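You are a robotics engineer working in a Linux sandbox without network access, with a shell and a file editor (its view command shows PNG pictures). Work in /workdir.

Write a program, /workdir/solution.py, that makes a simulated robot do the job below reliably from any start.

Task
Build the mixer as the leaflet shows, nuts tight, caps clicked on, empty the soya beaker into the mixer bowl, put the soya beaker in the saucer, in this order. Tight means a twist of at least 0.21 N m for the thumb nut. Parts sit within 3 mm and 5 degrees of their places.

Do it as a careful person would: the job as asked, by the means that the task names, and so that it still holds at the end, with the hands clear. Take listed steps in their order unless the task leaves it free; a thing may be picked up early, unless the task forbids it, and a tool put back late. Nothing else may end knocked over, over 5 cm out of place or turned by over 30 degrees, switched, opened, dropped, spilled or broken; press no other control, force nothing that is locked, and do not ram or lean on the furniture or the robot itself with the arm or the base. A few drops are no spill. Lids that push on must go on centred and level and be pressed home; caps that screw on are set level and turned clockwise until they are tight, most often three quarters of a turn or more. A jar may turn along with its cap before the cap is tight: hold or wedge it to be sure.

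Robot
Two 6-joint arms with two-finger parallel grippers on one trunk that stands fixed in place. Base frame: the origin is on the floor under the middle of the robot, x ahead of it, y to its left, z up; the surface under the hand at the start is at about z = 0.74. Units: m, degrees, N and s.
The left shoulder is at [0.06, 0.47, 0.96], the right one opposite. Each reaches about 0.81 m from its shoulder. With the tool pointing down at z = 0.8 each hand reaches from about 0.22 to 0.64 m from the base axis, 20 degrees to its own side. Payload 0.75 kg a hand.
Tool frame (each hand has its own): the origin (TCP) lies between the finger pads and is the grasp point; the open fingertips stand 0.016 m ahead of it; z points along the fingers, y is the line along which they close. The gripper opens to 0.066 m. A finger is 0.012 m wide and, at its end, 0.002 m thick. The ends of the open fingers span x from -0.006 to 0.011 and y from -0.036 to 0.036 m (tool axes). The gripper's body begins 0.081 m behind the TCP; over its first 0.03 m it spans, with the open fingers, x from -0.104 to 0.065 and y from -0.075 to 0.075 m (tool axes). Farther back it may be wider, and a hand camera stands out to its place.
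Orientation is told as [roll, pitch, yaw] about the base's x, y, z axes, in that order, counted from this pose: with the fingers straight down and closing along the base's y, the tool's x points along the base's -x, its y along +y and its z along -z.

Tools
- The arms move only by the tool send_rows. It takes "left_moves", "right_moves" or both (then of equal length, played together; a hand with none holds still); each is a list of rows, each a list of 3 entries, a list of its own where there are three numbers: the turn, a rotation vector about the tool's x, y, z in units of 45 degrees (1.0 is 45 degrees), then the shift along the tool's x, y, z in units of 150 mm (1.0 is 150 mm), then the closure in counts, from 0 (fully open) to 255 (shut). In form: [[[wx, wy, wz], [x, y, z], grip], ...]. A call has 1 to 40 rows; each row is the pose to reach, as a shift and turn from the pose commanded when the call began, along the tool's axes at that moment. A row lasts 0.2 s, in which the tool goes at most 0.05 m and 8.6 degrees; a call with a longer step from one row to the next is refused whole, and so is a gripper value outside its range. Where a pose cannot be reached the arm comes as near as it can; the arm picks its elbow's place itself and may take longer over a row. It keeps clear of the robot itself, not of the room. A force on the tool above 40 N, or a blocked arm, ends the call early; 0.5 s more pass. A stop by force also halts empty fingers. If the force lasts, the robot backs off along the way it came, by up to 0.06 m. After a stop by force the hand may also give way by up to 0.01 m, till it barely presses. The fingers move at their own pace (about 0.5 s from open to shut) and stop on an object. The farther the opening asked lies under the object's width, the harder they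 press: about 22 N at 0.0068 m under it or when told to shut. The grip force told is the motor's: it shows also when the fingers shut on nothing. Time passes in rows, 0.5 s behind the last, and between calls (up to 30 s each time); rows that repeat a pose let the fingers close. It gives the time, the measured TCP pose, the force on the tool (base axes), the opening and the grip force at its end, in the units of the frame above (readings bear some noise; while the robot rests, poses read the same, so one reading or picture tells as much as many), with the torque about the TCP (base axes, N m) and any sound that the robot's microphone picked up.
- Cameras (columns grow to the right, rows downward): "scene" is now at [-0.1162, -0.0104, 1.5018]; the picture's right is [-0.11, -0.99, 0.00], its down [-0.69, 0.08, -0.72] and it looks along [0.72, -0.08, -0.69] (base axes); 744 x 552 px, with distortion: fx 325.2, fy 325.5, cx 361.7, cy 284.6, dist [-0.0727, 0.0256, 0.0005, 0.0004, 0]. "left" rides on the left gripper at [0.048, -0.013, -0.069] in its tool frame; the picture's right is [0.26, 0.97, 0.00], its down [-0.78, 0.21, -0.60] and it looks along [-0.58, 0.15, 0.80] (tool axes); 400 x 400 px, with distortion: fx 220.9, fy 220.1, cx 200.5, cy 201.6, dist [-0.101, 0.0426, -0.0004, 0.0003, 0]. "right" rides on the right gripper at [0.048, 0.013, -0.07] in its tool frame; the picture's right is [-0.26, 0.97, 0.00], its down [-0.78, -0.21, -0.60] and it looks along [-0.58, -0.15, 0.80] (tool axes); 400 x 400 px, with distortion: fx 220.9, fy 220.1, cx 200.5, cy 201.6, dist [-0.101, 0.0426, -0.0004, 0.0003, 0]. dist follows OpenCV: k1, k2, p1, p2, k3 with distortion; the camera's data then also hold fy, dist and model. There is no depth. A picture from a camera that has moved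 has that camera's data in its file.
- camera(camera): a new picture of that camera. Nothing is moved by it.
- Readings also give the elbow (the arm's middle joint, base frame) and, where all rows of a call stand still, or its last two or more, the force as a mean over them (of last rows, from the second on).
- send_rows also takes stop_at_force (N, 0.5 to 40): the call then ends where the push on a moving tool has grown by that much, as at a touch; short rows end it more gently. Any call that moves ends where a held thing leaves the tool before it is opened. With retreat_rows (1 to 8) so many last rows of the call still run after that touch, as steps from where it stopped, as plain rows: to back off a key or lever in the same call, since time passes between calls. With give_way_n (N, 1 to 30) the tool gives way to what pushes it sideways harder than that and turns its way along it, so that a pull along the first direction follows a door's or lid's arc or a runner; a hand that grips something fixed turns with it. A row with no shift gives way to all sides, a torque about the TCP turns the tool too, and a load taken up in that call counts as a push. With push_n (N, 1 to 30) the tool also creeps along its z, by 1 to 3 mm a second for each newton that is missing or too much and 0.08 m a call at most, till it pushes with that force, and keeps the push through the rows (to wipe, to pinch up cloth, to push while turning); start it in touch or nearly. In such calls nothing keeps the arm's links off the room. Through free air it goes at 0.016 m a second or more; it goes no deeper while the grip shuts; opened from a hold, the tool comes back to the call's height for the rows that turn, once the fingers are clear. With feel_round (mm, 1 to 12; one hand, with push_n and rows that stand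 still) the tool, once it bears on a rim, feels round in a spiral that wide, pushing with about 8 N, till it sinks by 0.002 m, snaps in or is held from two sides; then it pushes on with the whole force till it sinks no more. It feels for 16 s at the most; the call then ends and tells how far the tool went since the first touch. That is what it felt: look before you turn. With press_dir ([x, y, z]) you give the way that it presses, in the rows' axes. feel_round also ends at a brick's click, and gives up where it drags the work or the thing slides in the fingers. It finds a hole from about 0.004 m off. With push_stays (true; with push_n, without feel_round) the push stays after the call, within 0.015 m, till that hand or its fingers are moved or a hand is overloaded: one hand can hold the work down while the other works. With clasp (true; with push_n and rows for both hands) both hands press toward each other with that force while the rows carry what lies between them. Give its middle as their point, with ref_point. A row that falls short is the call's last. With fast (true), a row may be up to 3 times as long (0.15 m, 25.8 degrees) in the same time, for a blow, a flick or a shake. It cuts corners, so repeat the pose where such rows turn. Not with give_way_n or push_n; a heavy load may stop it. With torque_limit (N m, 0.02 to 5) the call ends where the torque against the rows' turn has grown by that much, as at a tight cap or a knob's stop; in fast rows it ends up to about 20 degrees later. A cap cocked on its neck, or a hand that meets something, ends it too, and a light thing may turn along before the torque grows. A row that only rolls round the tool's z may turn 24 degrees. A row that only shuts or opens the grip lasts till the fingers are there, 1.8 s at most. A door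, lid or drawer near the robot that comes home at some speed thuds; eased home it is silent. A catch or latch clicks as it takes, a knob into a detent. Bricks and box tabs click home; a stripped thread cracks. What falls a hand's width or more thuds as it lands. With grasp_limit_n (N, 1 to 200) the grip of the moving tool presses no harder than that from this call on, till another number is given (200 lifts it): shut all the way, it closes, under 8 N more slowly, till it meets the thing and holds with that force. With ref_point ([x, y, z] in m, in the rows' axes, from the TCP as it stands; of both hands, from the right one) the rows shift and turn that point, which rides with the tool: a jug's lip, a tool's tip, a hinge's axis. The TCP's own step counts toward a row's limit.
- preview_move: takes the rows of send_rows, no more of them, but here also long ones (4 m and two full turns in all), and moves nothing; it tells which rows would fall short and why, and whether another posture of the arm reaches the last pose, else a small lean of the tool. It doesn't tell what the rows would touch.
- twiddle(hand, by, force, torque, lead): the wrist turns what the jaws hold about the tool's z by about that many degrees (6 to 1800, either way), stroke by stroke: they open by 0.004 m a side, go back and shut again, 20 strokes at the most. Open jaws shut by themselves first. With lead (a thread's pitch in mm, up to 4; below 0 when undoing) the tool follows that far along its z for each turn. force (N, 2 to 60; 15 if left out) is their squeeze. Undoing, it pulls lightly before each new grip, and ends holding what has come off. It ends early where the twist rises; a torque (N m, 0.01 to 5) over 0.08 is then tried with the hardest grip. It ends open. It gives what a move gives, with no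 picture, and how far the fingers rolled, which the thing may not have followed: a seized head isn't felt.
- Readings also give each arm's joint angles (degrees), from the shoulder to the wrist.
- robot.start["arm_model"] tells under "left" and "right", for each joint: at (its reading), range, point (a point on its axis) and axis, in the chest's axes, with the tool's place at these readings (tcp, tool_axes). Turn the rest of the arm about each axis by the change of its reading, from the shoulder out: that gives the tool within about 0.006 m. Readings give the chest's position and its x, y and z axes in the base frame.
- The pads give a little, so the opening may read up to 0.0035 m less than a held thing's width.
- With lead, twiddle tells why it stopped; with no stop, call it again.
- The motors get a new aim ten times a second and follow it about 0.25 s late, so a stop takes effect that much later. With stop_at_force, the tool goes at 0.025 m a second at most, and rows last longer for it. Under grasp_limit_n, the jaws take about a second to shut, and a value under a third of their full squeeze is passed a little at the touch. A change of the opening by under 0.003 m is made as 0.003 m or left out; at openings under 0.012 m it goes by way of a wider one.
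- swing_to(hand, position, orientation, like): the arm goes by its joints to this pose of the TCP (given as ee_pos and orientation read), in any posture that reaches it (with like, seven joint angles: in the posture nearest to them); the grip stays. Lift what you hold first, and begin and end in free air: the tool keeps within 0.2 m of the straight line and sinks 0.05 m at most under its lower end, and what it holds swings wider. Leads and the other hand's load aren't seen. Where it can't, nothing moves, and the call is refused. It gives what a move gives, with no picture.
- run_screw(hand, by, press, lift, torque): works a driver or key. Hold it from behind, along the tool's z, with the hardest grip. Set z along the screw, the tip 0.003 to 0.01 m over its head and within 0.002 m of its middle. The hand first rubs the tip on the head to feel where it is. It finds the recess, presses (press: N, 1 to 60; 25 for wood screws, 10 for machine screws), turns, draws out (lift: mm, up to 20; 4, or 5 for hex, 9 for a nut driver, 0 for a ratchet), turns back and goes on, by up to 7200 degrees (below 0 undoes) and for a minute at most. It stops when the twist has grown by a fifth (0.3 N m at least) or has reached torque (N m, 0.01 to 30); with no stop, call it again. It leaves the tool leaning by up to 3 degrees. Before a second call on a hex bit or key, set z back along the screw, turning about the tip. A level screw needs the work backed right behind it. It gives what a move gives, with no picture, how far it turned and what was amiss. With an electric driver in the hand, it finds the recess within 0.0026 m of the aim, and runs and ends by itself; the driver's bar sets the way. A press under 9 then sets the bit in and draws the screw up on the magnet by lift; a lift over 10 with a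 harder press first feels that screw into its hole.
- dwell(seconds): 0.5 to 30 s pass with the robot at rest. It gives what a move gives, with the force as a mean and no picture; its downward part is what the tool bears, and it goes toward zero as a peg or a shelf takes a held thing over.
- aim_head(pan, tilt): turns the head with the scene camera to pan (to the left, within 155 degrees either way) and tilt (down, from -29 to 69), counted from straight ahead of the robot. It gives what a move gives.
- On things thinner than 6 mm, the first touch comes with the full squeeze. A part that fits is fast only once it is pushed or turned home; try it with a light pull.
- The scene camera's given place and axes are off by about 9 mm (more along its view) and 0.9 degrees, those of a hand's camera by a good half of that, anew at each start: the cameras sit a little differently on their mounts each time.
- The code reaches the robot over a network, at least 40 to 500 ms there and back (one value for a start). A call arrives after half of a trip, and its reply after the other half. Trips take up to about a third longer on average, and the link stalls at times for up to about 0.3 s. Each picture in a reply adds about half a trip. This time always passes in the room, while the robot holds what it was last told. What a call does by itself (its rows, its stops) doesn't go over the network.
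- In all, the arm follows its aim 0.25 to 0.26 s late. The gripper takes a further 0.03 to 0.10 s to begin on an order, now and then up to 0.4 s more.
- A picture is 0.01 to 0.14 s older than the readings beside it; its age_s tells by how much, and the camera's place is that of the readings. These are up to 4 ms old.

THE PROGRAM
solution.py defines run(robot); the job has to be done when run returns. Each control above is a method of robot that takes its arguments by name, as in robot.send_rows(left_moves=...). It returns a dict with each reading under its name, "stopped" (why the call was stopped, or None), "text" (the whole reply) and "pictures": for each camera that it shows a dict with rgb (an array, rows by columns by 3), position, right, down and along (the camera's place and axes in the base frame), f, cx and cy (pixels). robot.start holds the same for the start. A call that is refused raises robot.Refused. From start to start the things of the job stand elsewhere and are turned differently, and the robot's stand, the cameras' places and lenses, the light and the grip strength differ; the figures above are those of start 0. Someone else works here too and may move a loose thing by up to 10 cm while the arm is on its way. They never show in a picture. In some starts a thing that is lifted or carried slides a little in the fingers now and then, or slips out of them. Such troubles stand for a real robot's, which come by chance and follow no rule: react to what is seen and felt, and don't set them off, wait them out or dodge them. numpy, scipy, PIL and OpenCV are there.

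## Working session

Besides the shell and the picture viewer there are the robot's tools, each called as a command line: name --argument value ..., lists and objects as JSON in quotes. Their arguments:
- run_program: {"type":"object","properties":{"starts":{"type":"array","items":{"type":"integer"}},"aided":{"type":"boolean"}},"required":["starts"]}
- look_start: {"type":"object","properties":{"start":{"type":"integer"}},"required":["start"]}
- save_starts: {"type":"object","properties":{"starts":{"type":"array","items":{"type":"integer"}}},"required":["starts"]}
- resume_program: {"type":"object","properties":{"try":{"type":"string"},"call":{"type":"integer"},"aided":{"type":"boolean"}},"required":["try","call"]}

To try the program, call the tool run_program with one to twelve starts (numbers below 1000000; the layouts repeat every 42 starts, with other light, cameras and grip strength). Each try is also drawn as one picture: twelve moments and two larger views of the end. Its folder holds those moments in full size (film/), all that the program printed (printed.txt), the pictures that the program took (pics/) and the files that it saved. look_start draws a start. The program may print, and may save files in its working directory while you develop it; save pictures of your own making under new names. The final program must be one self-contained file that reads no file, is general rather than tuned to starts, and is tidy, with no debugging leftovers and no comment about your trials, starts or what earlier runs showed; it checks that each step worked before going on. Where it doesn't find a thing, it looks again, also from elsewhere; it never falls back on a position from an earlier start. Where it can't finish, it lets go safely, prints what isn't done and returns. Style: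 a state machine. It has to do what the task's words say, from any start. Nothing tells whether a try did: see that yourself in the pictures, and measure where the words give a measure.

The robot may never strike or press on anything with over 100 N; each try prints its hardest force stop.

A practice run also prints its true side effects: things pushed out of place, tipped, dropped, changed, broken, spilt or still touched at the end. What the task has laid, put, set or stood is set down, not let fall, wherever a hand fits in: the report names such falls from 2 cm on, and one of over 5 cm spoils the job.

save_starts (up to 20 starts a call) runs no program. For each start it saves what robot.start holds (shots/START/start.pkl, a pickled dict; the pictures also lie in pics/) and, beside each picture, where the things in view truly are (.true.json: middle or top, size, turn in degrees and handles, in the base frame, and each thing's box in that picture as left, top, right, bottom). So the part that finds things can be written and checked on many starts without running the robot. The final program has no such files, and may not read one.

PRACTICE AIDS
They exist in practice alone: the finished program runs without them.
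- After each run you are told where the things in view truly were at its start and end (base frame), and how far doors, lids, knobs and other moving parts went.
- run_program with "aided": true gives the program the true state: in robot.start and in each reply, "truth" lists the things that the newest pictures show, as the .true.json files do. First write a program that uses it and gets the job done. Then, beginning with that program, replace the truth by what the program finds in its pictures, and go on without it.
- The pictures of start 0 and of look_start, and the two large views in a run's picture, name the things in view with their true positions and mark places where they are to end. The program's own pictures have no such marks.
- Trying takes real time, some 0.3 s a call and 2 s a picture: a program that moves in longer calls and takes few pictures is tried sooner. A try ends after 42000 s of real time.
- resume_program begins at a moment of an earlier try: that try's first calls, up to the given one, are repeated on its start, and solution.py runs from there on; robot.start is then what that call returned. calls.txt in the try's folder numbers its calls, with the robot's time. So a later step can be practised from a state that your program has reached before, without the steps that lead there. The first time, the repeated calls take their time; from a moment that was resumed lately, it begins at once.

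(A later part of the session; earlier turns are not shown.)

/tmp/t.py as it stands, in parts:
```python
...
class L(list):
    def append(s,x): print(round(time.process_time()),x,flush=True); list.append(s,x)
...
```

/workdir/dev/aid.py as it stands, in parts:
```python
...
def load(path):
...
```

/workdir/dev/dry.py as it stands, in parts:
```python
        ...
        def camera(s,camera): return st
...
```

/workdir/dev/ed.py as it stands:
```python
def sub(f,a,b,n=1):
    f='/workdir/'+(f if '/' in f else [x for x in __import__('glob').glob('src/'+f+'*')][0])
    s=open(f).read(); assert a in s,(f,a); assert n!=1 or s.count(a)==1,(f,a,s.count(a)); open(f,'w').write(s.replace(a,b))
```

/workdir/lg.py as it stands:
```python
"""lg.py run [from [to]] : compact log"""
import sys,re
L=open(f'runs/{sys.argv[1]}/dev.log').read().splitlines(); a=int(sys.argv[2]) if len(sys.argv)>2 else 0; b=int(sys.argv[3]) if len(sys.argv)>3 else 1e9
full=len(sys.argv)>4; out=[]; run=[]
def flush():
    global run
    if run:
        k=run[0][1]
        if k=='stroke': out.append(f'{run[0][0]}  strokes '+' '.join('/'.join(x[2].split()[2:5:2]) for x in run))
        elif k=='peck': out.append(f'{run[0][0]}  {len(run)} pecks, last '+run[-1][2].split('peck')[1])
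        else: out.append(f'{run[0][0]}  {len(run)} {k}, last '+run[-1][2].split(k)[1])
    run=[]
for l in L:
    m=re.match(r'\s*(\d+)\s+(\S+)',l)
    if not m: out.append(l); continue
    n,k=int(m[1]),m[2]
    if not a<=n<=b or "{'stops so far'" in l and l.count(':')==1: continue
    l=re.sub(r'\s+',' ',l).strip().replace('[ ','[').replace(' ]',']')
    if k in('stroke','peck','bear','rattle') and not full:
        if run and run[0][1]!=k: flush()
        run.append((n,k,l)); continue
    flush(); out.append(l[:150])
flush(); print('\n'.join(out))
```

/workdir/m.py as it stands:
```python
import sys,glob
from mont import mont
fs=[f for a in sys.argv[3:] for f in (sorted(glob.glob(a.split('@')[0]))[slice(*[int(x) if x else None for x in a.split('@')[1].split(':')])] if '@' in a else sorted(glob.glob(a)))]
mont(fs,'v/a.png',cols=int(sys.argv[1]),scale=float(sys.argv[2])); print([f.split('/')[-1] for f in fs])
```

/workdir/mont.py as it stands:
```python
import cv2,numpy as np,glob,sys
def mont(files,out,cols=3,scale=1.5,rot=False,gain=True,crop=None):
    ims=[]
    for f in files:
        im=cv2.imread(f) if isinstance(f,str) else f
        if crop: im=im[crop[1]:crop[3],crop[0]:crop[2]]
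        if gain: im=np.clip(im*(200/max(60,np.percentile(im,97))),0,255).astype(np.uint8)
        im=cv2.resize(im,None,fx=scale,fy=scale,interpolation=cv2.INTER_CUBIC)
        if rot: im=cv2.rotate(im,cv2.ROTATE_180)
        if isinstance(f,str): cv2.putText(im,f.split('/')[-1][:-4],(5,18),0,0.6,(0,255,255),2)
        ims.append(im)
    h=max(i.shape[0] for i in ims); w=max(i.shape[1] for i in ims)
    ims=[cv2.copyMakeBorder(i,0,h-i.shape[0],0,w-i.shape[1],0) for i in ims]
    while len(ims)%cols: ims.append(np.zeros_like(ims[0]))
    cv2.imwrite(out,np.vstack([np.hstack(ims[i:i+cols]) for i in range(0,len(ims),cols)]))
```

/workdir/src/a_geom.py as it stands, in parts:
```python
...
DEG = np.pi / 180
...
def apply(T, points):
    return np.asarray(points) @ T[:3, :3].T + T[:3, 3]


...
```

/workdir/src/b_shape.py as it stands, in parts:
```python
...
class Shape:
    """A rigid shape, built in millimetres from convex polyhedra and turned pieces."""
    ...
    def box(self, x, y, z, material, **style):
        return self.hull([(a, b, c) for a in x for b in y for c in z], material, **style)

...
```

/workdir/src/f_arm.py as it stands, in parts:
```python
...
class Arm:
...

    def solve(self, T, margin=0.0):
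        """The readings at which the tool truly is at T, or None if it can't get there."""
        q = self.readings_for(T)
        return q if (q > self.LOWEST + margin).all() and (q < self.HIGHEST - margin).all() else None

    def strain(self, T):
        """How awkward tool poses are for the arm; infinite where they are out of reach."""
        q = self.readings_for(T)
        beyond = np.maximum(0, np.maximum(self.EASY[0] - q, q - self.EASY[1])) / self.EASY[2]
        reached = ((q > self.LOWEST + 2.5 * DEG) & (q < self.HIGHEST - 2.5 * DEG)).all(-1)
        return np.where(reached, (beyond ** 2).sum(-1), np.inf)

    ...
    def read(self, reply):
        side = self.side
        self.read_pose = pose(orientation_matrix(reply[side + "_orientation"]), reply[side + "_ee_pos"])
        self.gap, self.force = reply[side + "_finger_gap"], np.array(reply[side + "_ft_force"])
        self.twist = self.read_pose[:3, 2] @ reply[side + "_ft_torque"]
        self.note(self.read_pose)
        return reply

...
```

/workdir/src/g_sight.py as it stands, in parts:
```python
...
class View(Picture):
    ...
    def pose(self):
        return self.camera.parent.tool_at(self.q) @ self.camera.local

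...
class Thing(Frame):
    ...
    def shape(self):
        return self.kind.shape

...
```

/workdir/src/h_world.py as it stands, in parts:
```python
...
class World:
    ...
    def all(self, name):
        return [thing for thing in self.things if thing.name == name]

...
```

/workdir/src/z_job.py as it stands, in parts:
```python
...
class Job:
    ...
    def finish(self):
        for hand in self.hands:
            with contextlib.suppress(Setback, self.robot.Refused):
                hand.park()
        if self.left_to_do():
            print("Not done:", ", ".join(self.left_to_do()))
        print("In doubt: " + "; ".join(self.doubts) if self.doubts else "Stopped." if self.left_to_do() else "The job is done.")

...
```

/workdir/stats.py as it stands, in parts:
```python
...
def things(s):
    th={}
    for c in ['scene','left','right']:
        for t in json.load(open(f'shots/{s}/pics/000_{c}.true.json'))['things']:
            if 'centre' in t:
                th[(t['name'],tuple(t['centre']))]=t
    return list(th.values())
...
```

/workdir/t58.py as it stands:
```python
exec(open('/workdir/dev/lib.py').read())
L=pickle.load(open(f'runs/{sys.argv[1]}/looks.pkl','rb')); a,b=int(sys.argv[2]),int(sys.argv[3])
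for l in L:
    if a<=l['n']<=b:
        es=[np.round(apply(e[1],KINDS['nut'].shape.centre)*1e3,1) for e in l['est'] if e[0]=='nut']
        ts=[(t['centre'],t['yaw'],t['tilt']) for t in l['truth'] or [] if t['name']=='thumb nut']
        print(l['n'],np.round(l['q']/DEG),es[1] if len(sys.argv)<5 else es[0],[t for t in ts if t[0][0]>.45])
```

```bash
cd /workdir && cat src/h_world.py src/i_hand.py
```

```text
# ---------------------------------------------------------------------------
# The table and what stands on it
# ---------------------------------------------------------------------------

CELL = 4 * MM
CELLS = np.mgrid[0.14:0.92:CELL, -0.78:0.54:CELL].transpose(1, 2, 0)


def read_map(image, points):
    """The values of a map over CELLS at a table of points."""
    return sample(image.astype(np.float32), ((points[..., :2] - CELLS[0, 0]) / CELL)[..., ::-1])


class Obstacles:
    FAR = 0.03

    def __init__(self, bodies, wall):
        self.wall, self.clouds = wall, []
        for body in bodies:
            self.add(*body)

    def add(self, shape, T):
        self.clouds.append((apply(T, shape.centre), shape.radius, apply(T, shape.cloud)))

    def clearance(self, shape, T):
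        """How near a shape at T comes to the table, the wall at its right or any of the things."""
        centre, back, low = apply(T, shape.centre), inv(T), apply(T, shape.corners).min(0)
        least = min(self.FAR, low[2] - TABLE_Z, low[1] - self.wall)
        for middle, radius, cloud in self.clouds:
            if norm(middle - centre) < radius + shape.radius + least:
                least = shape.distance(apply(back, cloud), least)
        return least


class Relief:
    """A map of how high the obstacles reach, to try many poses of a shape at once."""

    def __init__(self, obstacles):
        heights = np.full(CELLS.shape[:2], TABLE_Z)
        heights[(CELLS[..., 0] < 0.2) | (CELLS[..., 1] < obstacles.wall)] = 1.0
        for _, _, cloud in obstacles.clouds:
            np.maximum.at(heights, self.cells(cloud), cloud[:, 2])
        self.heights = cv2.dilate(heights, cv2.getStructuringElement(cv2.MORPH_ELLIPSE, (5, 5)))

    @staticmethod
    def cells(points):
        return tuple(np.clip(np.round((points[..., k] - CELLS[0, 0, k]) / CELL).astype(int), 0, CELLS.shape[k] - 1)
                     for k in (0, 1))

    def headroom(self, shape, poses):
        rooms = []
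        for some in np.array_split(poses, len(poses) // 200 + 1):
            points = shape.cloud[::2] @ some[:, :3, :3].transpose(0, 2, 1) + some[:, None, :3, 3]
            rooms.append((points[..., 2] - self.heights[self.cells(points)]).min(1))
        return np.concatenate(rooms)


class World:
    SUPPORTS = {"board": 8 * MM, "stand": PLATE_TOP * MM}

    def __init__(self):
        self.estimator = Estimator()
        self.things = [Thing(self, name) for name in KINDS for _ in range(1 + (name in ("sleeve", "nut")))]
        self.table = np.array([[0.17, -0.74], [0.83, 0.47]])
        self.wall = -0.64
        self.pegs, self.reserved, self.blocked = [], [], []

    def all(self, name):
        return [thing for thing in self.things if thing.name == name]

    def __getitem__(self, name):
        return self.all(name)[0]

    def standing(self, *but):
        return [thing for thing in self.things if thing.known and not thing.held and thing not in but]

    def obstacles(self, *but, foresee=False):
        """With foresee, also the room that is kept for the mixer."""
        bodies = [(thing.shape, thing.pose) for thing in self.standing(*but)]
        return Obstacles(bodies + self.pegs + self.reserved * foresee, self.wall)

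    def room_map(self, *but):
        """For each cell of the table, how far it is to the nearest thing or edge."""
        free = self.on_table(CELLS).astype(np.uint8)
        for _, _, cloud in self.obstacles(*but, foresee=True).clouds:
            outline = cv2.convexHull(np.round((cloud[:, 1::-1] - CELLS[0, 0, ::-1]) / CELL).astype(np.int32))
            cv2.fillConvexPoly(free, outline, 0)
        return cv2.distanceTransform(free, cv2.DIST_L2, 5) * CELL

    def on_table(self, points, margin=0.0):
        return ((points[..., :2] > self.table[0] + margin) & (points[..., :2] < self.table[1] - margin)).all(-1)

    def floor_at(self, xy):
        """The height on which a thing would rest there."""
        for name, height in self.SUPPORTS.items():
            base = self[name]
            inside = np.abs(apply(inv(base.pose), np.r_[xy[:2], TABLE_Z])[:2]) < base.shape.corners.max(0)[:2]
            if base.known and inside.all():
                return TABLE_Z + height
        return TABLE_Z


def resting_pose(shape, R, xy, floor):
    """The pose in which a shape, turned by R, rests on the floor with its middle over xy."""
    return pose(R, np.r_[xy - (R @ shape.centre)[:2], floor - min(0, (shape.corners @ R[2]).min())])
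# ---------------------------------------------------------------------------
# The hands: looking, travelling, taking hold and letting go
# ---------------------------------------------------------------------------

PAD_X = 3 * MM
TIP = np.array([4, 0, 16]) * MM
VIEWING_TURNS = [rot_z(yaw * DEG) @ rot_y(lean * DEG) @ rot_x(tip * DEG) @ TOOL_DOWN
                 for yaw in range(0, 360, 15) for lean in range(-45, 61, 15) for tip in (0, -20, 20)]


def backed(T, distance):
    return T @ pose(p=(0, 0, -distance))


# A way to take a thing: the tool's pose in the thing's frame as it is held, and as the fingers come in.
Grasp = namedtuple("Grasp", "held entry pinch lean")


def grasps(kind, T, rough=False):
    """The ways to pinch a thing that lies at T. Rough ones may also come in tipped to a side."""
    upright, back = T[:3, :3], inv(T)
    if not kind.period and abs(T[2, 2]) < 0.99:
        upright = upright @ rot_z(heading(T[2, :2]))
    for pinch in kind.pinches:
        y, point = upright @ pinch.closing, T[:3, 3] + upright @ pinch.point
        level = abs(y[2] - (pinch.closing[2] if abs(pinch.closing[2]) < 0.5 else 0)) < 0.12
        if pinch.rough <= rough and (level or kind.period):
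            down, pads = unit(y * y[2] - UP), pose(p=[-PAD_X, 0, -pinch.depth])
            for lean, tip in itertools.product(pinch.leans, (0, -11, 11) if pinch.rough else (0,)):
                z = down * np.cos(lean * DEG) + cross(y, down) * np.sin(lean * DEG)
                at = back @ pose(np.column_stack([cross(y, z), y, z]), point)
                yield Grasp(at @ pads, at @ pose(rot_x(tip * DEG)) @ pads, pinch, np.hypot(lean, 4 * tip))


class Hand(Arm):
    def __init__(self, robot, world, side):
        super().__init__(robot, world.estimator, side)
        self.world, self.parked = world, True
        self.home = pose(TOOL_DOWN, [0.33, -0.42 * self.sign, 1.08])

    def wake(self):
        """Goes to its resting place and finds out how its camera is mounted."""
        self.swing(self.home)
        self.read(self.robot.dwell(seconds=1))
        self.camera = Camera(self)
        for gap in (0.066, 0.03, 0.066):
            self.set_grip(gap, 2)
            self.camera.calibrate()

    # Looking

    def look(self, *wanted, others=3):
        """Takes a picture and fits the wanted things in it, and the largest others. True if all wanted showed."""
        view = self.view = self.camera.shoot()
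        sizes = {}
        for thing in self.world.things:
            if thing.known and thing not in wanted and not thing.held and thing.name != "leaflet":
                shown = view.pixels_of(apply(thing.pose, thing.shape.edges[::12, :3]))[1]
                sizes[thing] = shown.mean() * np.sqrt(thing.shape.radius) / norm(thing.middle - view.pose[:3, 3]) ** 2
        largest = [thing for thing in sorted(sizes, key=sizes.get, reverse=True)[:others] if sizes[thing] > 0.3]
        self.seen = {thing: observe(view, thing, thing in wanted) for thing in [*largest, *wanted]}
        return all(self.seen[thing] for thing in wanted)

    def viewpoints(self, point, distance, sight=-UP, high=False):
        """Tool poses with their costs, best first, from which the camera sees a point, as nearly along sight
        as may be. High ones keep away from wherever a thing might stand."""
        ray = self.camera.local[:3, :3] @ unit([0, -0.15, 1])
        extras = np.array([0] if high else [0, 0.035, 0.08])
        poses = np.array([pose(R, point - R @ (self.camera.local[:3, 3] + ray * (distance + extra)))
                          for extra in extras for R in VIEWING_TURNS])
        costs = self.strain(poses) + (np.arccos(np.minimum(poses[:, :3, :3] @ ray @ sight, 1)) / (30 * DEG)) ** 2
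        costs += 0.1 * np.abs(self.readings_for(poses) - self.q).sum(1) + 40 * extras.repeat(len(VIEWING_TURNS))
        if high:
            costs[(poses[:, 2, 3] < TABLE_Z + 0.19) | (poses[:, 0, 3] > 0.56)] = np.inf
        obstacles = self.world.obstacles()
        screens = [(thing.shape, inv(thing.pose)) for thing in self.world.standing()
                   if thing.shape.distance(apply(inv(thing.pose), [point]), 1.0) > 0]
        for k in np.argsort(costs)[:np.isfinite(costs).sum()]:
            eye = apply(poses[k], self.camera.local[:3, 3])
            hidden = not high and any(shape.hides(apply(back, eye), apply(back, [point + unit(eye - point) * 0.015]),
                                                  4 * MM)[0] for shape, back in screens)
            if not hidden and self.clearance(obstacles, poses[k], self.OPENING) > 0.024:
                yield costs[k], poses[k]

    def peer(self, point, distance, sight=-UP, high=False, wanted=()):
        """Goes where the camera sees the point, and looks. Returns the view."""
        for _, T in itertools.islice(self.viewpoints(point, distance, sight, high), 15):
            if self.route(T):
                self.travel(T)
                if self.grip:
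                    self.set_grip(self.OPENING)
                self.look(*wanted)
                return self.view
        raise NoViewpoint("the %s hand finds no place to look from" % self.side)

    def view_cost(self, T):
        """Grows as the camera sees the fingertips more from the side than from above."""
        sight = T[..., 2, :3] @ unit([-0.048, 0, 0.08])
        return (np.maximum(0, np.arccos(np.clip(-sight, -1, 1)) - 35 * DEG) / (25 * DEG)) ** 2

    # Travelling

    def clearance(self, obstacles, T, gap=None, load=True):
        shape = hand_shape(round((self.gap if gap is None else gap) / MM))
        least = obstacles.clearance(shape, T)
        if T[0, 3] < 0.42 and T[2, 3] < 1.0:
            x, y, z = apply(self.chain(self.readings_for(T))[0], shape.cloud).T
            trunk = np.maximum(x - 0.178, z - 0.84)
            shoulder = np.maximum(np.hypot(x - 0.06, np.abs(y) - 0.47) - 0.12, z - 0.98)
            least = min(least, trunk.min(), shoulder.min())
        if T[2, 2] > -0.95 and T[2, 3] - T[2, 2] * self.HAND < TABLE_Z + 0.24:
            _, axes, points = self.chain(self.readings_for(T))
            forearm = pose(np.column_stack([cross(axes[1], axes[3]), axes[1], axes[3]]), points[3])
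            least = min(least, obstacles.clearance(FOREARM, forearm))
        if self.held and load:
            least = min(least, obstacles.clearance(self.held.shape, T @ self.held.local))
        return least

    def keeps_clear(self, obstacles, path, margin):
        return all(self.clearance(obstacles, self.tool_at(q)) > margin for q in path)

    def way_up(self, obstacles, T, height):
        """Readings from T up to a height with room to spare; drawn back, in or off the wall if need be."""
        margin = min(5 * MM, self.clearance(obstacles, T) - MM)
        inward = unit((self.shoulder - T[:3, 3]) * [1, 1, 0])
        for back, pull, aside in ((0, 0, 0), (0, 0.02, 0), (0, 0.05, 0), (0, 0, 0.03), (0.035, 0, 0), (0, 0.09, 0),
                                  (0.035, 0.05, 0), (0.02, 0, 0.06), (0, 0.15, 0)):
            foot = backed(T, back)
            top = pose(T[:3, :3], foot[:3, 3] + [0, aside, max(0, height - foot[2, 3])] + inward * pull)
            if self.solve(top, -2 * DEG) is not None and self.clearance(obstacles, top) > 0.022:
                legs = self.straight(foot, start=T), self.straight(top, start=foot)
                if all(legs) and self.keeps_clear(obstacles, legs[0] + legs[1], margin):
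                    return [self.readings_for(T)] + legs[0] * (1 + bool(back)) + legs[1]
        return None

    def joint_ways(self, a, b):
        """Ways between two postures by the joints: the direct one, then some that swerve from the wall."""
        for swerve in np.outer([0, 10 * DEG, 20 * DEG], np.eye(6)[0]):
            corners, path = [a, a + swerve, b + swerve, b], []
            for p, q in zip(corners, corners[1:]):
                count = int(np.ceil(np.abs((q - p) * [0.6, 0.6, 0.5, 0.25, 0.25, 0.15]).max() / 0.02))
                path += [p + (q - p) * (k + 1) / count for k in range(count)]
            yield path + [b]

    def level_ways(self, A, B):
        """Ways between two tool poses on which a vessel stays level, turning either way round."""
        gap = B[:3, :3] @ A[:3, :3].T
        yaw = np.arctan2(gap[1, 0] - gap[0, 1], gap[0, 0] + gap[1, 1])
        rest = rot_log(rot_z(-yaw) @ gap)
        for bulge, turn in itertools.product((0, 0.08, -0.08, 0.16, 0.24), (yaw, yaw - np.copysign(2 * np.pi, yaw))):
            shares = np.linspace(0, 1, 2 + int(max(norm((B - A)[:3, 3]) + 2 * abs(bulge), 0.2 * abs(turn)) / 0.02))
            poses = np.array([pose(rot_z(turn * s) @ rot_exp(rest * s) @ A[:3, :3], (A + (B - A) * s)[:3, 3]) for s in shares])
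            poses[:, :2, 3] += unit(poses[:, :2, 3] - self.shoulder[:2]) * bulge * np.sin(np.pi * shares)[:, None]
            path = self.readings_for(poses)
            if ((path > self.LOWEST - 2 * DEG) & (path < self.HIGHEST + 2 * DEG)).all() and (
                    np.abs(np.diff(path, axis=0)).max() < 25 * DEG):
                yield list(path[1:])

    def route(self, goal):
        """Legs of readings that lead clear of everything to goal, or None."""
        start, obstacles = self.pose, self.world.obstacles()
        gap = pose_gap(goal, start)
        if norm(gap[:3]) + 0.15 * norm(gap[3:]) < 0.09:
            path = self.straight(goal, 0.012)
            margin = min(8 * MM, self.clearance(obstacles, start) - MM, self.clearance(obstacles, goal) - MM)
            if path and self.keeps_clear(obstacles, path, margin):
                return [path]
        ends = []
        for height in np.arange(min(start[2, 3], goal[2, 3]), 1.16, 0.025):
            up = self.way_up(obstacles, start, height)
            down = up and self.way_up(obstacles, goal, height)
            if down:
                level = self.held and self.held.kind.vessel
                ways = self.level_ways(*map(self.tool_at, (up[-1], down[-1]))) if level else self.joint_ways(up[-1], down[-1])
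                ends.append((up, ways, down))
                across = next(ways, None)
                if across and self.keeps_clear(obstacles, across, 0.02):
                    return [up[1:], across, down[-2::-1]]
        for up, ways, down in ends:
            for across in ways:
                if self.keeps_clear(obstacles, across, 0.018):
                    return [up[1:], across, down[-2::-1]]
        return None

    def park(self):
        if not self.parked:
            self.travel(self.home)
            self.parked = True

    def travel(self, goal):
        """Goes clear of everything to goal. The other hand makes way first."""
        self.other.park()
        self.parked = False
        legs = self.route(goal) if self.solve(goal) is not None else None
        if legs is None:
            raise Setback("no clear way for the %s hand" % self.side)
        stride = 1 if self.held and self.held.name == "beaker" else 2
        self.follow([q for leg in legs for q in leg[stride - 1:-1:stride] + leg[-1:] * 2])
        self.check()

    def check(self):
        """Raises a setback if the last move was cut short or the load is gone."""
        if self.held and self.gap < self.held_gap - max(3 * MM, 0.2 * self.held_gap):
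            thing, self.held = self.held, None
            thing.lose()
            raise Setback("the %s slipped out of the fingers" % thing.name)
        if self.stopped:
            raise Setback("the %s arm was stopped: %s" % (self.side, self.stopped))

    # Taking hold and letting go

    def access(self, T, pinch, around, everything):
        """The opening, the way back and the room on either side of a finger with which the tool can come in to T."""
        def room(extra, P=T, obstacles=around):
            return self.clearance(obstacles, P, min(self.OPENING, pinch.width + extra), False)

        extras = np.array([8, 6] if pinch.width == HUB_WALL * MM else [20, 15, 11, 8, 6]) * MM
        for extra in extras if room(extras[-1]) > 0.8 * MM else []:
            side = min(room(extra, raised(T, 4 * MM)), extra / 2)
            if side < min(4.5 * MM, extra / 2 - 0.5 * MM) and extra > extras[-1] or room(extra) < 0.8 * MM:
                continue
            for distance in (0.02, 0.04, 0.06, 0.08, 0.1):
                above = backed(T, distance)
                if self.solve(above) is None or room(extra, above) < 3 * MM:
                    break
                if distance > 0.03 and room(extra, above, everything) > extra / 2:
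                    return min(self.OPENING, pinch.width + extra), distance, side
        return None

    def take(self, thing, grasp):
        """Closes the fingers on the thing, and tells the filter where that leaves it in the hand."""
        pinch = self.pinch = grasp.pinch
        self.set_grip(0, 2)
        if abs(self.gap - pinch.width) > 4.5 * MM:
            self.set_grip(min(pinch.width + 12 * MM, self.OPENING), 2)
            thing.known = not thing.loose
            raise Setback("the fingers did not close on the %s as meant" % thing.name)
        local, R = inv(self.pose) @ thing.pose, inv(grasp.held)[:3, :3]
        if not thing.kind.period and not pinch.closing[2]:
            R = rot_between(R[:, 2], local[:3, 2] * [1, 0, 1]) @ R
        point = apply(grasp.held, [PAD_X, 0, pinch.depth])
        A = np.eye(6)
        A[:3, 3:] = skew(R @ point)
        thing.reset(self, pose(R, apply(local, point) * [1, 0, 1] - R @ point),
                    A @ variances([1.5, 0.5, 1.5], [1.5, 2.5, 1.5]) @ A.T)
        self.held, self.held_gap, self.taken_at = thing, self.gap, thing.pose

    def let_go(self):
        thing, self.held = self.held, None
        thing.attach(self.estimator)
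        self.set_grip(min(self.pinch.width + (7 if self.pinch.width == HUB_WALL * MM else 12) * MM, self.OPENING), 2)

    def lift(self, height):
        """Goes straight up, drawing in toward the shoulder where the reach asks for it."""
        inward = unit((self.shoulder - self.pose[:3, 3]) * [1, 1, 0])
        goals = (nudged(self.pose, np.r_[UP + inward * share, 0, 0, 0] * height) for share in (0, 0.2, 0.5, 1))
        self.move(next((goal for goal in goals if self.straight(goal)), self.pose), 0.012)

    def withdraw(self, distance=0.035):
        """Draws the open fingers back along themselves."""
        if self.straight(backed(self.pose, distance)):
            self.move(backed(self.pose, distance), 0.012)
        else:
            self.lift(distance)
```

```bash
cd /workdir && cat > solution.py <<'EOF'
def run(robot):
    for k in ('right_joint angles','right_elbow','right_ee_pos','stopped'): print(k, robot.start.get(k))
    robot.aim_head(pan=-85, tilt=25)
    robot.camera(camera='scene')
    robot.aim_head(pan=85, tilt=25)
    robot.camera(camera='scene')
    robot.aim_head(pan=-150, tilt=25)
    robot.camera(camera='scene')
EOF
```

```text
(no output)
```

resume_program --try "079_start43" --call 370 --aided true

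```text
start 43: the program ran to its end; ended at 797 s after 6 calls; force stops 0; side effects: none; picture: runs/080_start43/film.png
truly, at the start (base frame, m): mixer stand middle [0.44, -0.045, 0.808], turned -90.0 degrees; mixer bowl middle [0.573, 0.257, 0.776], turned 89.0 degrees; mixer paddle middle [0.53, -0.303, 0.807], turned 82.0 degrees; mixer bridge middle [0.264, -0.048, 0.745], turned -90.0 degrees; long sleeve middle [0.319, -0.241, 0.795], turned -94.0 degrees; long sleeve middle [0.314, -0.301, 0.795], turned -94.0 degrees; shaft bush middle [0.443, -0.451, 0.75], turned 144.0 degrees; mixer crank middle [0.286, -0.558, 0.757], turned 137.0 degrees; thumb nut middle [0.316, -0.392, 0.755], turned -27.0 degrees; thumb nut middle [0.531, -0.506, 0.747], turned 65.0 degrees; shaft cap middle [0.329, -0.099, 0.748], turned 1.0 degrees; crank cap middle [0.416, -0.391, 0.751], turned 17.0 degrees; soya beaker middle [0.316, 0.16, 0.783], turned 166.0 degrees; saucer top [0.297, 0.333, 0.744], turned 33.0 degrees; peg board middle [0.285, -0.314, 0.753], turned -94.0 degrees; saucer middle [0.297, 0.333, 0.746], turned 33.0 degrees
truly, at the end (base frame, m): mixer stand middle [0.404, -0.109, 0.808], turned -34.0 degrees; mixer bowl middle [0.405, -0.108, 0.79], turned 73.0 degrees; mixer paddle middle [0.405, -0.107, 0.825], turned 145.0 degrees; mixer bridge middle [0.464, -0.537, 0.745], turned 149.0 degrees; long sleeve middle [0.319, -0.242, 0.795], turned -94.0 degrees; long sleeve middle [0.301, -0.039, 0.801], turned -71.0 degrees; thumb nut middle [0.315, -0.394, 0.755], turned -28.0 degrees; shaft cap middle [0.511, -0.416, 0.748], turned -44.0 degrees; crank cap middle [0.416, -0.391, 0.751], turned 17.0 degrees; soya beaker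 middle [0.316, 0.16, 0.783], turned 166.0 degrees; saucer top [0.297, 0.333, 0.744], turned 33.0 degrees; peg board middle [0.285, -0.315, 0.753], turned -94.0 degrees; saucer middle [0.297, 0.333, 0.746], turned 33.0 degrees
right_joint angles [63.2, -27.8, 0.0, 137.2, -31.3, 63.3, -109.7]
right_elbow [0.021, -0.548, 1.2529]
right_ee_pos [0.2458, -0.3064, 0.9797]
stopped stopped in row 8 (right hand): the arm was blocked (upper arm on something outside); the commanded pose is now the measured one
```

```bash
cd /workdir && ls runs/080_start43/pics | tail -8; python m.py 2 1.0 $(ls runs/080_start43/pics/*scene.png | tail -3) $(ls runs/080_start43/film/*.png | tail -1)
```

```text
418_scene.json
418_scene.png
420_scene.json
420_scene.png
422_scene.json
422_scene.png
['418_scene.png', '420_scene.png', '422_scene.png', '11_797s.png']
```

View /workdir/v/a.png

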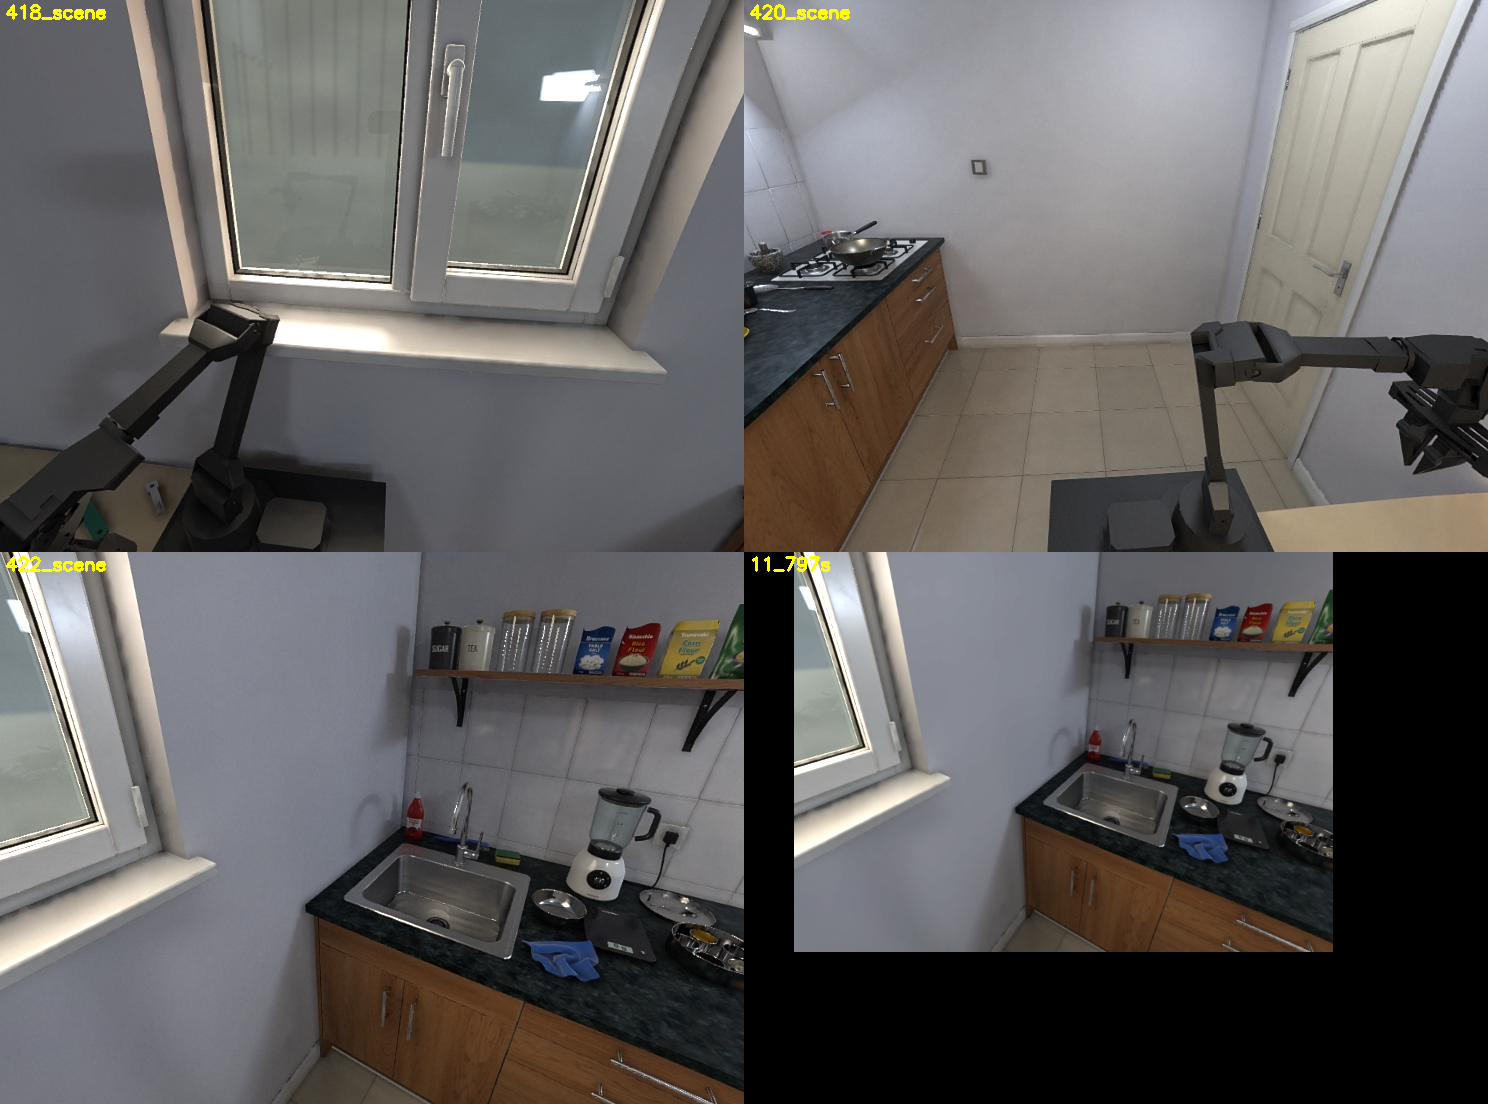

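```bash
cd /workdir && python - <<'EOF'
import json,numpy as np,cv2
c=json.load(open('runs/080_start43/pics/418_scene.json')); print({k:c[k] for k in c if k!='rgb'})
K=np.array([[c['f'],0,c['cx']],[0,c['fy'],c['cy']],[0,0,1]]); R=np.array([c['right'],c['down'],c['along']]).T; p=np.array(c['position'])
def ray(u,v):
    x=cv2.undistortPoints(np.array([[[u,v]]],float),K,np.array(c['dist']))[0,0]; return R@np.r_[x,1]
for n,(u,v) in dict(table0=(2,443),table1=(170,462)).items():
    r=ray(u,v); print(n,p+r*(.74-p[2])/r[2])
for n,(u,v) in dict(trunk=(386,483)).items():
    r=ray(u,v); print(n,p+r*(.83-p[2])/r[2])
for y in (-.6,-.62,-.64):
  for n,(u,v) in dict(sillL=(160,330),sillR=(666,373),winL=(188,318)).items():
    r=ray(u,v); print(y,n,np.round(p+r*(y-p[1])/r[1],3))
EOF
grep -n "def hand_shape" -A28 src/d_parts.py; grep -n "FOREARM\|ELBOW_ROOM" src/*.py | cut -c1-170; grep -n "\.wall" src/*.py | cut -c1-170
```

```text
{'position': [-0.1981, -0.1026, 1.5342], 'right': [-0.996, -0.0897, -0.0002], 'down': [-0.0378, 0.421, -0.9063], 'along': [0.0814, -0.9026, -0.4227], 'f': 344.2, 'cx': 361.7, 'cy': 284.6, 'fy': 344.5, 'dist': [-0.0727, 0.0256, 0.0005, 0.0004, 0], 'model': 'radial', 'age_s': 0.048}
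table0 [ 0.87297382 -0.65563692  0.74      ]
table1 [ 0.35977254 -0.65160862  0.74      ]
trunk [-0.20736752 -0.58966194  0.83      ]
-0.6 sillL [ 0.226 -0.6    1.192]
-0.6 sillR [-0.682 -0.6    1.155]
-0.6 winL [ 0.162 -0.6    1.222]
-0.62 sillL [ 0.243 -0.62   1.178]
-0.62 sillR [-0.702 -0.62   1.139]
-0.62 winL [ 0.176 -0.62   1.209]
-0.64 sillL [ 0.26  -0.64   1.165]
-0.64 sillR [-0.721 -0.64   1.124]
-0.64 winL [ 0.191 -0.64   1.197]
28:def hand_shape(gap_mm):
29-    """The fingers, and with some margin the camera, the gripper's body and the wrist."""
30-    shape = add_fingers(Shape(8.0), gap_mm)
31-    shape.box((30, 72), (-40, 40), (-110, -60), None)
32-    shape.box((-108, 70), (-80, 80), (-135, -76), None)
33-    shape.box((-55, 55), (-55, 55), (-240, -130), None)
34-    return shape.finish()
35-
36-
37-def stand_shape():
38-    shape = Shape(1.5).box((-145, 145), (-75, 75), (2.2, 12.5), "green", bevel=2.0)
39-    ring = [(62.7, 11.5), (62.7, 17.5), (58, 17.5), (53.5, 12.5), (0, 12.5)]
40-    shape.turned(ring, "green", creases=(1, 2, 3), solid=False)
41-    for x in (-POST_X, POST_X):
42-        shape.disc(3.9, PLATE_TOP, POST_TOP, "steel", chamfer=(1, 2), x=x)
43-    return shape.finish()
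44-
45-
46-def bowl_shape():
47-    wall = [(0, 0), (55.5, 0), (69, 18), (77.7, 36), (83.2, 54), (88, 72.5), (0, 72.5)]
48-    shape = Shape(1.5).turned(wall, "steel", creases=(5,), hollow=True).hole(86.4, 72.5, "steel")
49-    shape.turned([(66, 16), (58.5, 6), (0, 6)], "steel", creases=(1,), solid=False)
50-    return shape.turned([(3.6, 6), (3.6, 16), (2.6, 20), (0, 20)], "steel", solid=False).finish()
51-
52-
53-def paddle_shape():
54-    shape = Shape(0.8).disc(11, 0, 30.5, "white", chamfer=(1, 1))
55-    blade = np.array([(x, y, z) for y in (-1.45, 1.45) for x, z in ((5, 1), (49, 1), (57, 23.7), (5, 23.7))])
56-    for R in QUARTERS:
src/d_parts.py:186:FOREARM = Shape(8.0).box((-38, 38), (-45, 45), (-300, 30), "black").finish()
src/d_parts.py:188:ELBOW_ROOM = Shape(8.0).disc(110, 0, 1, "wood").finish()
src/f_arm.py:30:    UPPER, CRANKED, FOREARM, HAND = 0.30585, 11.227 * DEG, 0.3, 0.1998
src/f_arm.py:60:        wrist = elbow + forearm[:, 2] * self.FOREARM
src/f_arm.py:70:        a, b, d = self.UPPER, self.FOREARM, np.linalg.norm(w, axis=-1)
src/i_hand.py:114:            least = min(least, obstacles.clearance(FOREARM, forearm))
src/z_job.py:465:        self.world.reserved.append((ELBOW_ROOM, pose_at(np.r_[thing.middle[:2], 0])))
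src/h_world.py:18:        self.wall, self.clouds = wall, []
src/h_world.py:28:        least = min(self.FAR, low[2] - TABLE_Z, low[1] - self.wall)
src/h_world.py:40:        heights[(CELLS[..., 0] < 0.2) | (CELLS[..., 1] < obstacles.wall)] = 1.0
src/h_world.py:65:        self.wall = -0.64
src/h_world.py:80:        return Obstacles(bodies + self.pegs + self.reserved * foresee, self.wall)
src/h_x_find.py:49:    world.wall = world.table[0, 1] - 0.033
```

```bash
cd /workdir && python - <<'EOF'
exec(open('dev/ed.py').read())
sub('f_arm','''        return q if (q > self.LOWEST + margin).all() and (q < self.HIGHEST - margin).all() else None
''','''        return q if self.permits(q, margin) else None
''')
sub('f_arm','''    def solve(self, T, margin=0.0):
''','''    def permits(self, q, margin):
        """Whether postures lie within the joints' ranges, and keep the upper arm from leaning out to the side."""
        leaning = -self.sign * np.sin(q[..., 0]) * np.sin(np.minimum(q[..., 1], 0))
        return ((q > self.LOWEST + margin) & (q < self.HIGHEST - margin)).all(-1) & (leaning < 0.21 - margin / 2)

    def solve(self, T, margin=0.0):
''')
sub('f_arm','''        reached = ((q > self.LOWEST + 2.5 * DEG) & (q < self.HIGHEST - 2.5 * DEG)).all(-1)
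        return np.where(reached, (beyond ** 2).sum(-1), np.inf)''','''        return np.where(self.permits(q, 2.5 * DEG), (beyond ** 2).sum(-1), np.inf)''')
sub('i_hand','''            if ((path > self.LOWEST - 2 * DEG) & (path < self.HIGHEST + 2 * DEG)).all() and (
                    np.abs(np.diff(path, axis=0)).max() < 25 * DEG):
''','''            if self.permits(path, -2 * DEG).all() and np.abs(np.diff(path, axis=0)).max() < 25 * DEG:
''')
sub('h_world','''        self.wall, self.clouds = wall, []
        for body in bodies:
            self.add(*body)

    def add(self, shape, T):
        self.clouds.append((apply(T, shape.centre), shape.radius, apply(T, shape.cloud)))

    def clearance(self, shape, T):
        """How near a shape at T comes to the table, the wall at its right or any of the things."""
''','''        self.wall, self.sill = wall, self.cloud_of(SILL, pose(p=(0, wall, 0)))
        self.clouds = [self.cloud_of(*body) for body in bodies]

    @staticmethod
    def cloud_of(shape, T):
        return apply(T, shape.centre), shape.radius, apply(T, shape.cloud)

    def add(self, shape, T):
        self.clouds.append(self.cloud_of(shape, T))

    def clearance(self, shape, T):
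        """How near a shape at T comes to the table, the wall at its right with the window sill, or a thing."""
''')
sub('h_world','''        for middle, radius, cloud in self.clouds:
            if norm''','''        for middle, radius, cloud in self.clouds + [self.sill]:
            if norm''')
sub('d_parts','''ELBOW_ROOM = ''','''SILL = Shape(8.0).box((100, 300), (0, 80), (1120, 1190), "white").finish()
ELBOW_ROOM = ''')
EOF
grep -n "LOWEST\|HIGHEST" src/*.py | cut -c1-170; grep -n "\.add(" src/*.py | cut -c1-150; python lg.py 079_start43 700 950
```

```text
src/f_arm.py:31:    LOWEST = np.radians([-120, -95, 14, -150, 18, -168])
src/f_arm.py:32:    HIGHEST = np.radians([120, 68, 165, 150, 120, 168])
src/f_arm.py:106:        return ((q > self.LOWEST + margin) & (q < self.HIGHEST - margin)).all(-1) & (leaning < 0.21 - margin / 2)
src/k_seat.py:258:            wanted, end = max(wanted - 0.025, LEAST_TWIST), min(hand.q[5] + 45 * DEG, hand.HIGHEST[5])
src/j_carry.py:60:    everything.add(thing.shape, start)
src/l_walk.py:118:                taken.add(cell)
src/l_walk.py:129:    obstacles.add(BARE_POST, pose(p=np.r_[post_at(swing.places[0], -swing.end), TABLE_Z]))
src/z_job.py:200:            tried.add(attempt)
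700 == fetch (fit the nut) t 1492
705 make_out nut True 1.31 axis [0. 0. 10.]
705 pick nut right cost 0.1 lean 0 w 28 [533. -497.4 747.] -> [504.9 -169.9 859.2]
708 look nut:False 0.00
709 look nut:False 0.00
709 SETBACK the nut is not where it was seen fetch/pick_up/take_hold/reach_for/confirm
709 == recover (fit the nut) t 1515
712 == seek (fit the nut) t 1521
719 find nut True 0.93 [516.3 -563.4 747.]
719 == fetch (fit the nut) t 1535
723 make_out nut True 1.31 axis [0. 0. 10.]
723 pick nut right cost 0.1 lean 0 w 28 [516.3 -563. 747.] -> [504.8 -170. 859.2]
737 gap 25.3 in hand [1.2 0.3 0.9] turn [1.5 -0.2 0.]
737 == fit (fit the nut) t 1574
748  27 pecks, last  off [-1.1 -3.2] rim 19.2 yaw -0.0 at [-3.6 -0.4 18.7]
872 SETBACK the nut does not find its way in fit
872 == recover (fit the nut) t 1841
884 == fetch (fit the nut) t 1865
884 pick nut right cost 0.1 lean 0 w 28 [474.9 -526.9 747.] -> [504.4 -169.7 859.1]
893 gap 26.6 in hand [-0.3 0.5 -0.2] turn [-0.1 -0.8 0.]
893 == fit (fit the nut) t 1879
894 SETBACK the right arm was stopped: right hand out of reach, approached as far as the arm can fit/approach/travel/check
894 == recover (fit the nut) t 1885
905 == fetch (fit the nut) t 1906
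905 pick nut right cost 0.1 lean 0 w 28 [475.1 -527.8 747.] -> [504.4 -170. 859.1]
915 gap 26.6 in hand [-0.5 0.6 -0.7] turn [0. -1.1 0.]
915 == fit (fit the nut) t 1922
927  1 pecks, last  off [0. 0.] rim 18.0 yaw 0.0 at [0.9 -1.9 8.1]
932 let go at [0.8 -2.2 8.7] seen True [-0.7 0.2 6.6]
932 == check_seat (fit the nut) t 1954
936 == tighten_nut (fit the nut) t 1961
947  strokes 295/-0.09
```

```bash
cd /workdir && python lg.py 079_start43 740 872 full | cut -c1-80 | head -30; python t58.py 079_start43 737 872 | awk 'NR<8 || NR%3==0'; python t58.py 079_start43 915 935;  ls runs/079_start43/look | awk '$1>="0737" && $1<="0790"' | tr '\n' ' '
```

```text
748 peck off [0. 0.] rim 18.0 yaw -0.0 at [0.1 -0.6 18.4]
755 peck off [0. 0.] rim 18.6 yaw -0.0 at [-0.3 0.9 18.6]
761 peck off [1.4 0.] rim 18.6 yaw -0.0 at [0.7 -1. 18.1]
765 peck off [-1.4 0.] rim 18.9 yaw -0.0 at [-1.2 1.5 18.6]
771 peck off [0.7 1.2] rim 18.7 yaw -0.0 at [0.8 -0.2 18.4]
775 peck off [-0.7 -1.2] rim 18.7 yaw -0.0 at [-2. -0.1 18.4]
779 peck off [-0.7 1.2] rim 18.6 yaw -0.0 at [-0.3 1.2 18.5]
783 peck off [0.7 -1.2] rim 18.9 yaw -0.0 at [-0.1 -1. 18.4]
787 peck off [0. 0.] rim 18.8 yaw -0.0 at [-1.5 -0.1 18.7]
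792 peck off [2.2 1.2] rim 18.8 yaw -0.0 at [1.1 -0.9 18.5]
795 peck off [-2.4 0.6] rim 18.8 yaw -0.0 at [-2.2 2.5 18.5]
802 peck off [1.3 -2.2] rim 18.7 yaw -0.0 at [-2.1 -2.6 17.8]
805 peck off [0.6 2.4] rim 18.6 yaw -0.0 at [1.7 0.8 18.1]
812 peck off [-2.2 -1.2] rim 18.7 yaw -0.0 at [-1.7 0.9 18.3]
817 peck off [2.4 -0.6] rim 18.7 yaw -0.0 at [-0.5 -2.6 18.3]
822 peck off [-1.3 2.2] rim 18.7 yaw -0.0 at [1.5 1.6 18.3]
826 peck off [-0.6 -2.4] rim 18.6 yaw -0.0 at [-3.9 0.2 18.4]
830 peck off [3.4 0.] rim 18.8 yaw -0.0 at [1.2 -2.2 18.3]
833 peck off [-1.1 3.2] rim 18.8 yaw -0.0 at [1.6 2.5 18.2]
838 peck off [-2.8 -2.] rim 18.9 yaw -0.0 at [-3.7 1.3 18.6]
842 peck off [2.8 -2.] rim 18.8 yaw -0.0 at [-0.9 -3.7 17.9]
848 peck off [1.1 3.2] rim 19.1 yaw -0.0 at [3.7 0.1 18.4]
851 peck off [-3.4 0.] rim 19.0 yaw -0.0 at [-3.9 3.3 18.6]
856 peck off [1.1 -3.2] rim 19.3 yaw -0.0 at [-2.1 -2.4 18.2]
860 peck off [2.8 2.] rim 19.2 yaw -0.0 at [3. -1.6 18.6]
865 peck off [-2.8 2.] rim 19.3 yaw -0.0 at [0.7 3.8 18.7]
870 peck off [-1.1 -3.2] rim 19.2 yaw -0.0 at [-3.6 -0.4 18.7]
872 SETBACK the nut does not find its way in fit
872 == recover (fit the nut) t 1841
737 [-11.  35.  91.  -3.  54. -99.] [ 515.3 -563.2  778.6] [([0.512, -0.571, 0.779], 69.0, 0)]
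739 [ 37.  41.  53.  -3.  87. -94.] [ 491.2 -148.3  914. ] [([0.495, -0.157, 0.914], 111.0, 1)]
741 [ 35.  41.  54.  -3.  86. -95.] [ 503.2 -167.9  905.3] [([0.506, -0.176, 0.905], 111.0, 1)]
743 [ 35.  42.  57.  -3.  84. -95.] [ 500.1 -170.8  886.2] [([0.503, -0.179, 0.886], 110.0, 2)]
750 [ 35.  43.  56.  -4.  84. -95.] [ 503.2 -169.2  884.7] [([0.506, -0.178, 0.884], 110.0, 2)]
763 [ 35.  42.  56.  -4.  84. -95.] [ 505.3 -167.2  889.6] [([0.508, -0.176, 0.889], 110.0, 1)]
773 [ 35.  42.  56.  -4.  84. -95.] [ 504.  -167.1  890.1] [([0.507, -0.175, 0.89], 110.0, 2)]
789 [ 35.  42.  57.  -3.  83. -95.] [ 502.  -171.   885.5] [([0.505, -0.179, 0.885], 110.0, 2)]
819 [ 35.  41.  58.  -4.  82. -95.] [ 505.7 -169.9  890.2] [([0.509, -0.178, 0.89], 110.0, 1)]
844 [ 35.  41.  58.  -3.  82. -96.] [ 507.1 -170.   886.2] [([0.51, -0.178, 0.886], 110.0, 1)]
872 [ 35.  41.  58.  -3.  83. -95.] [ 501.3 -170.5  889.1] [([0.505, -0.179, 0.889], 109.0, 2)]
915 [ -8.  29. 103.  -3.  49.  -2.] [ 473.7 -525.7  780.7] [([0.471, -0.533, 0.78], -11.0, 0)]
917 [34. 50. 37. -3. 94. -6.] [ 523.3 -152.9  909.5] [([0.527, -0.162, 0.909], 31.0, 1)]
919 [34. 41. 54. -2. 86. -6.] [ 505.4 -167.7  907.9] [([0.509, -0.177, 0.908], 31.0, 1)]
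921 [34. 42. 56. -2. 83. -6.] [ 503.6 -167.5  891.7] [([0.507, -0.177, 0.892], 31.0, 1)]
932 [34. 44. 50. -2. 90. -7.] [ 504.5 -170.2  872.6] [([0.507, -0.18, 0.873], 29.0, 0)]
935 [ 33.  15.  92.   1.  58. -12.] [ 504.6 -170.2  872.8] [([0.507, -0.18, 0.873], 29.0, 0)]
0737.jpg 0739.jpg 0741.jpg 0743.jpg 0750.jpg 0763.jpg 0773.jpg 0781.jpg 0789.jpg 
```

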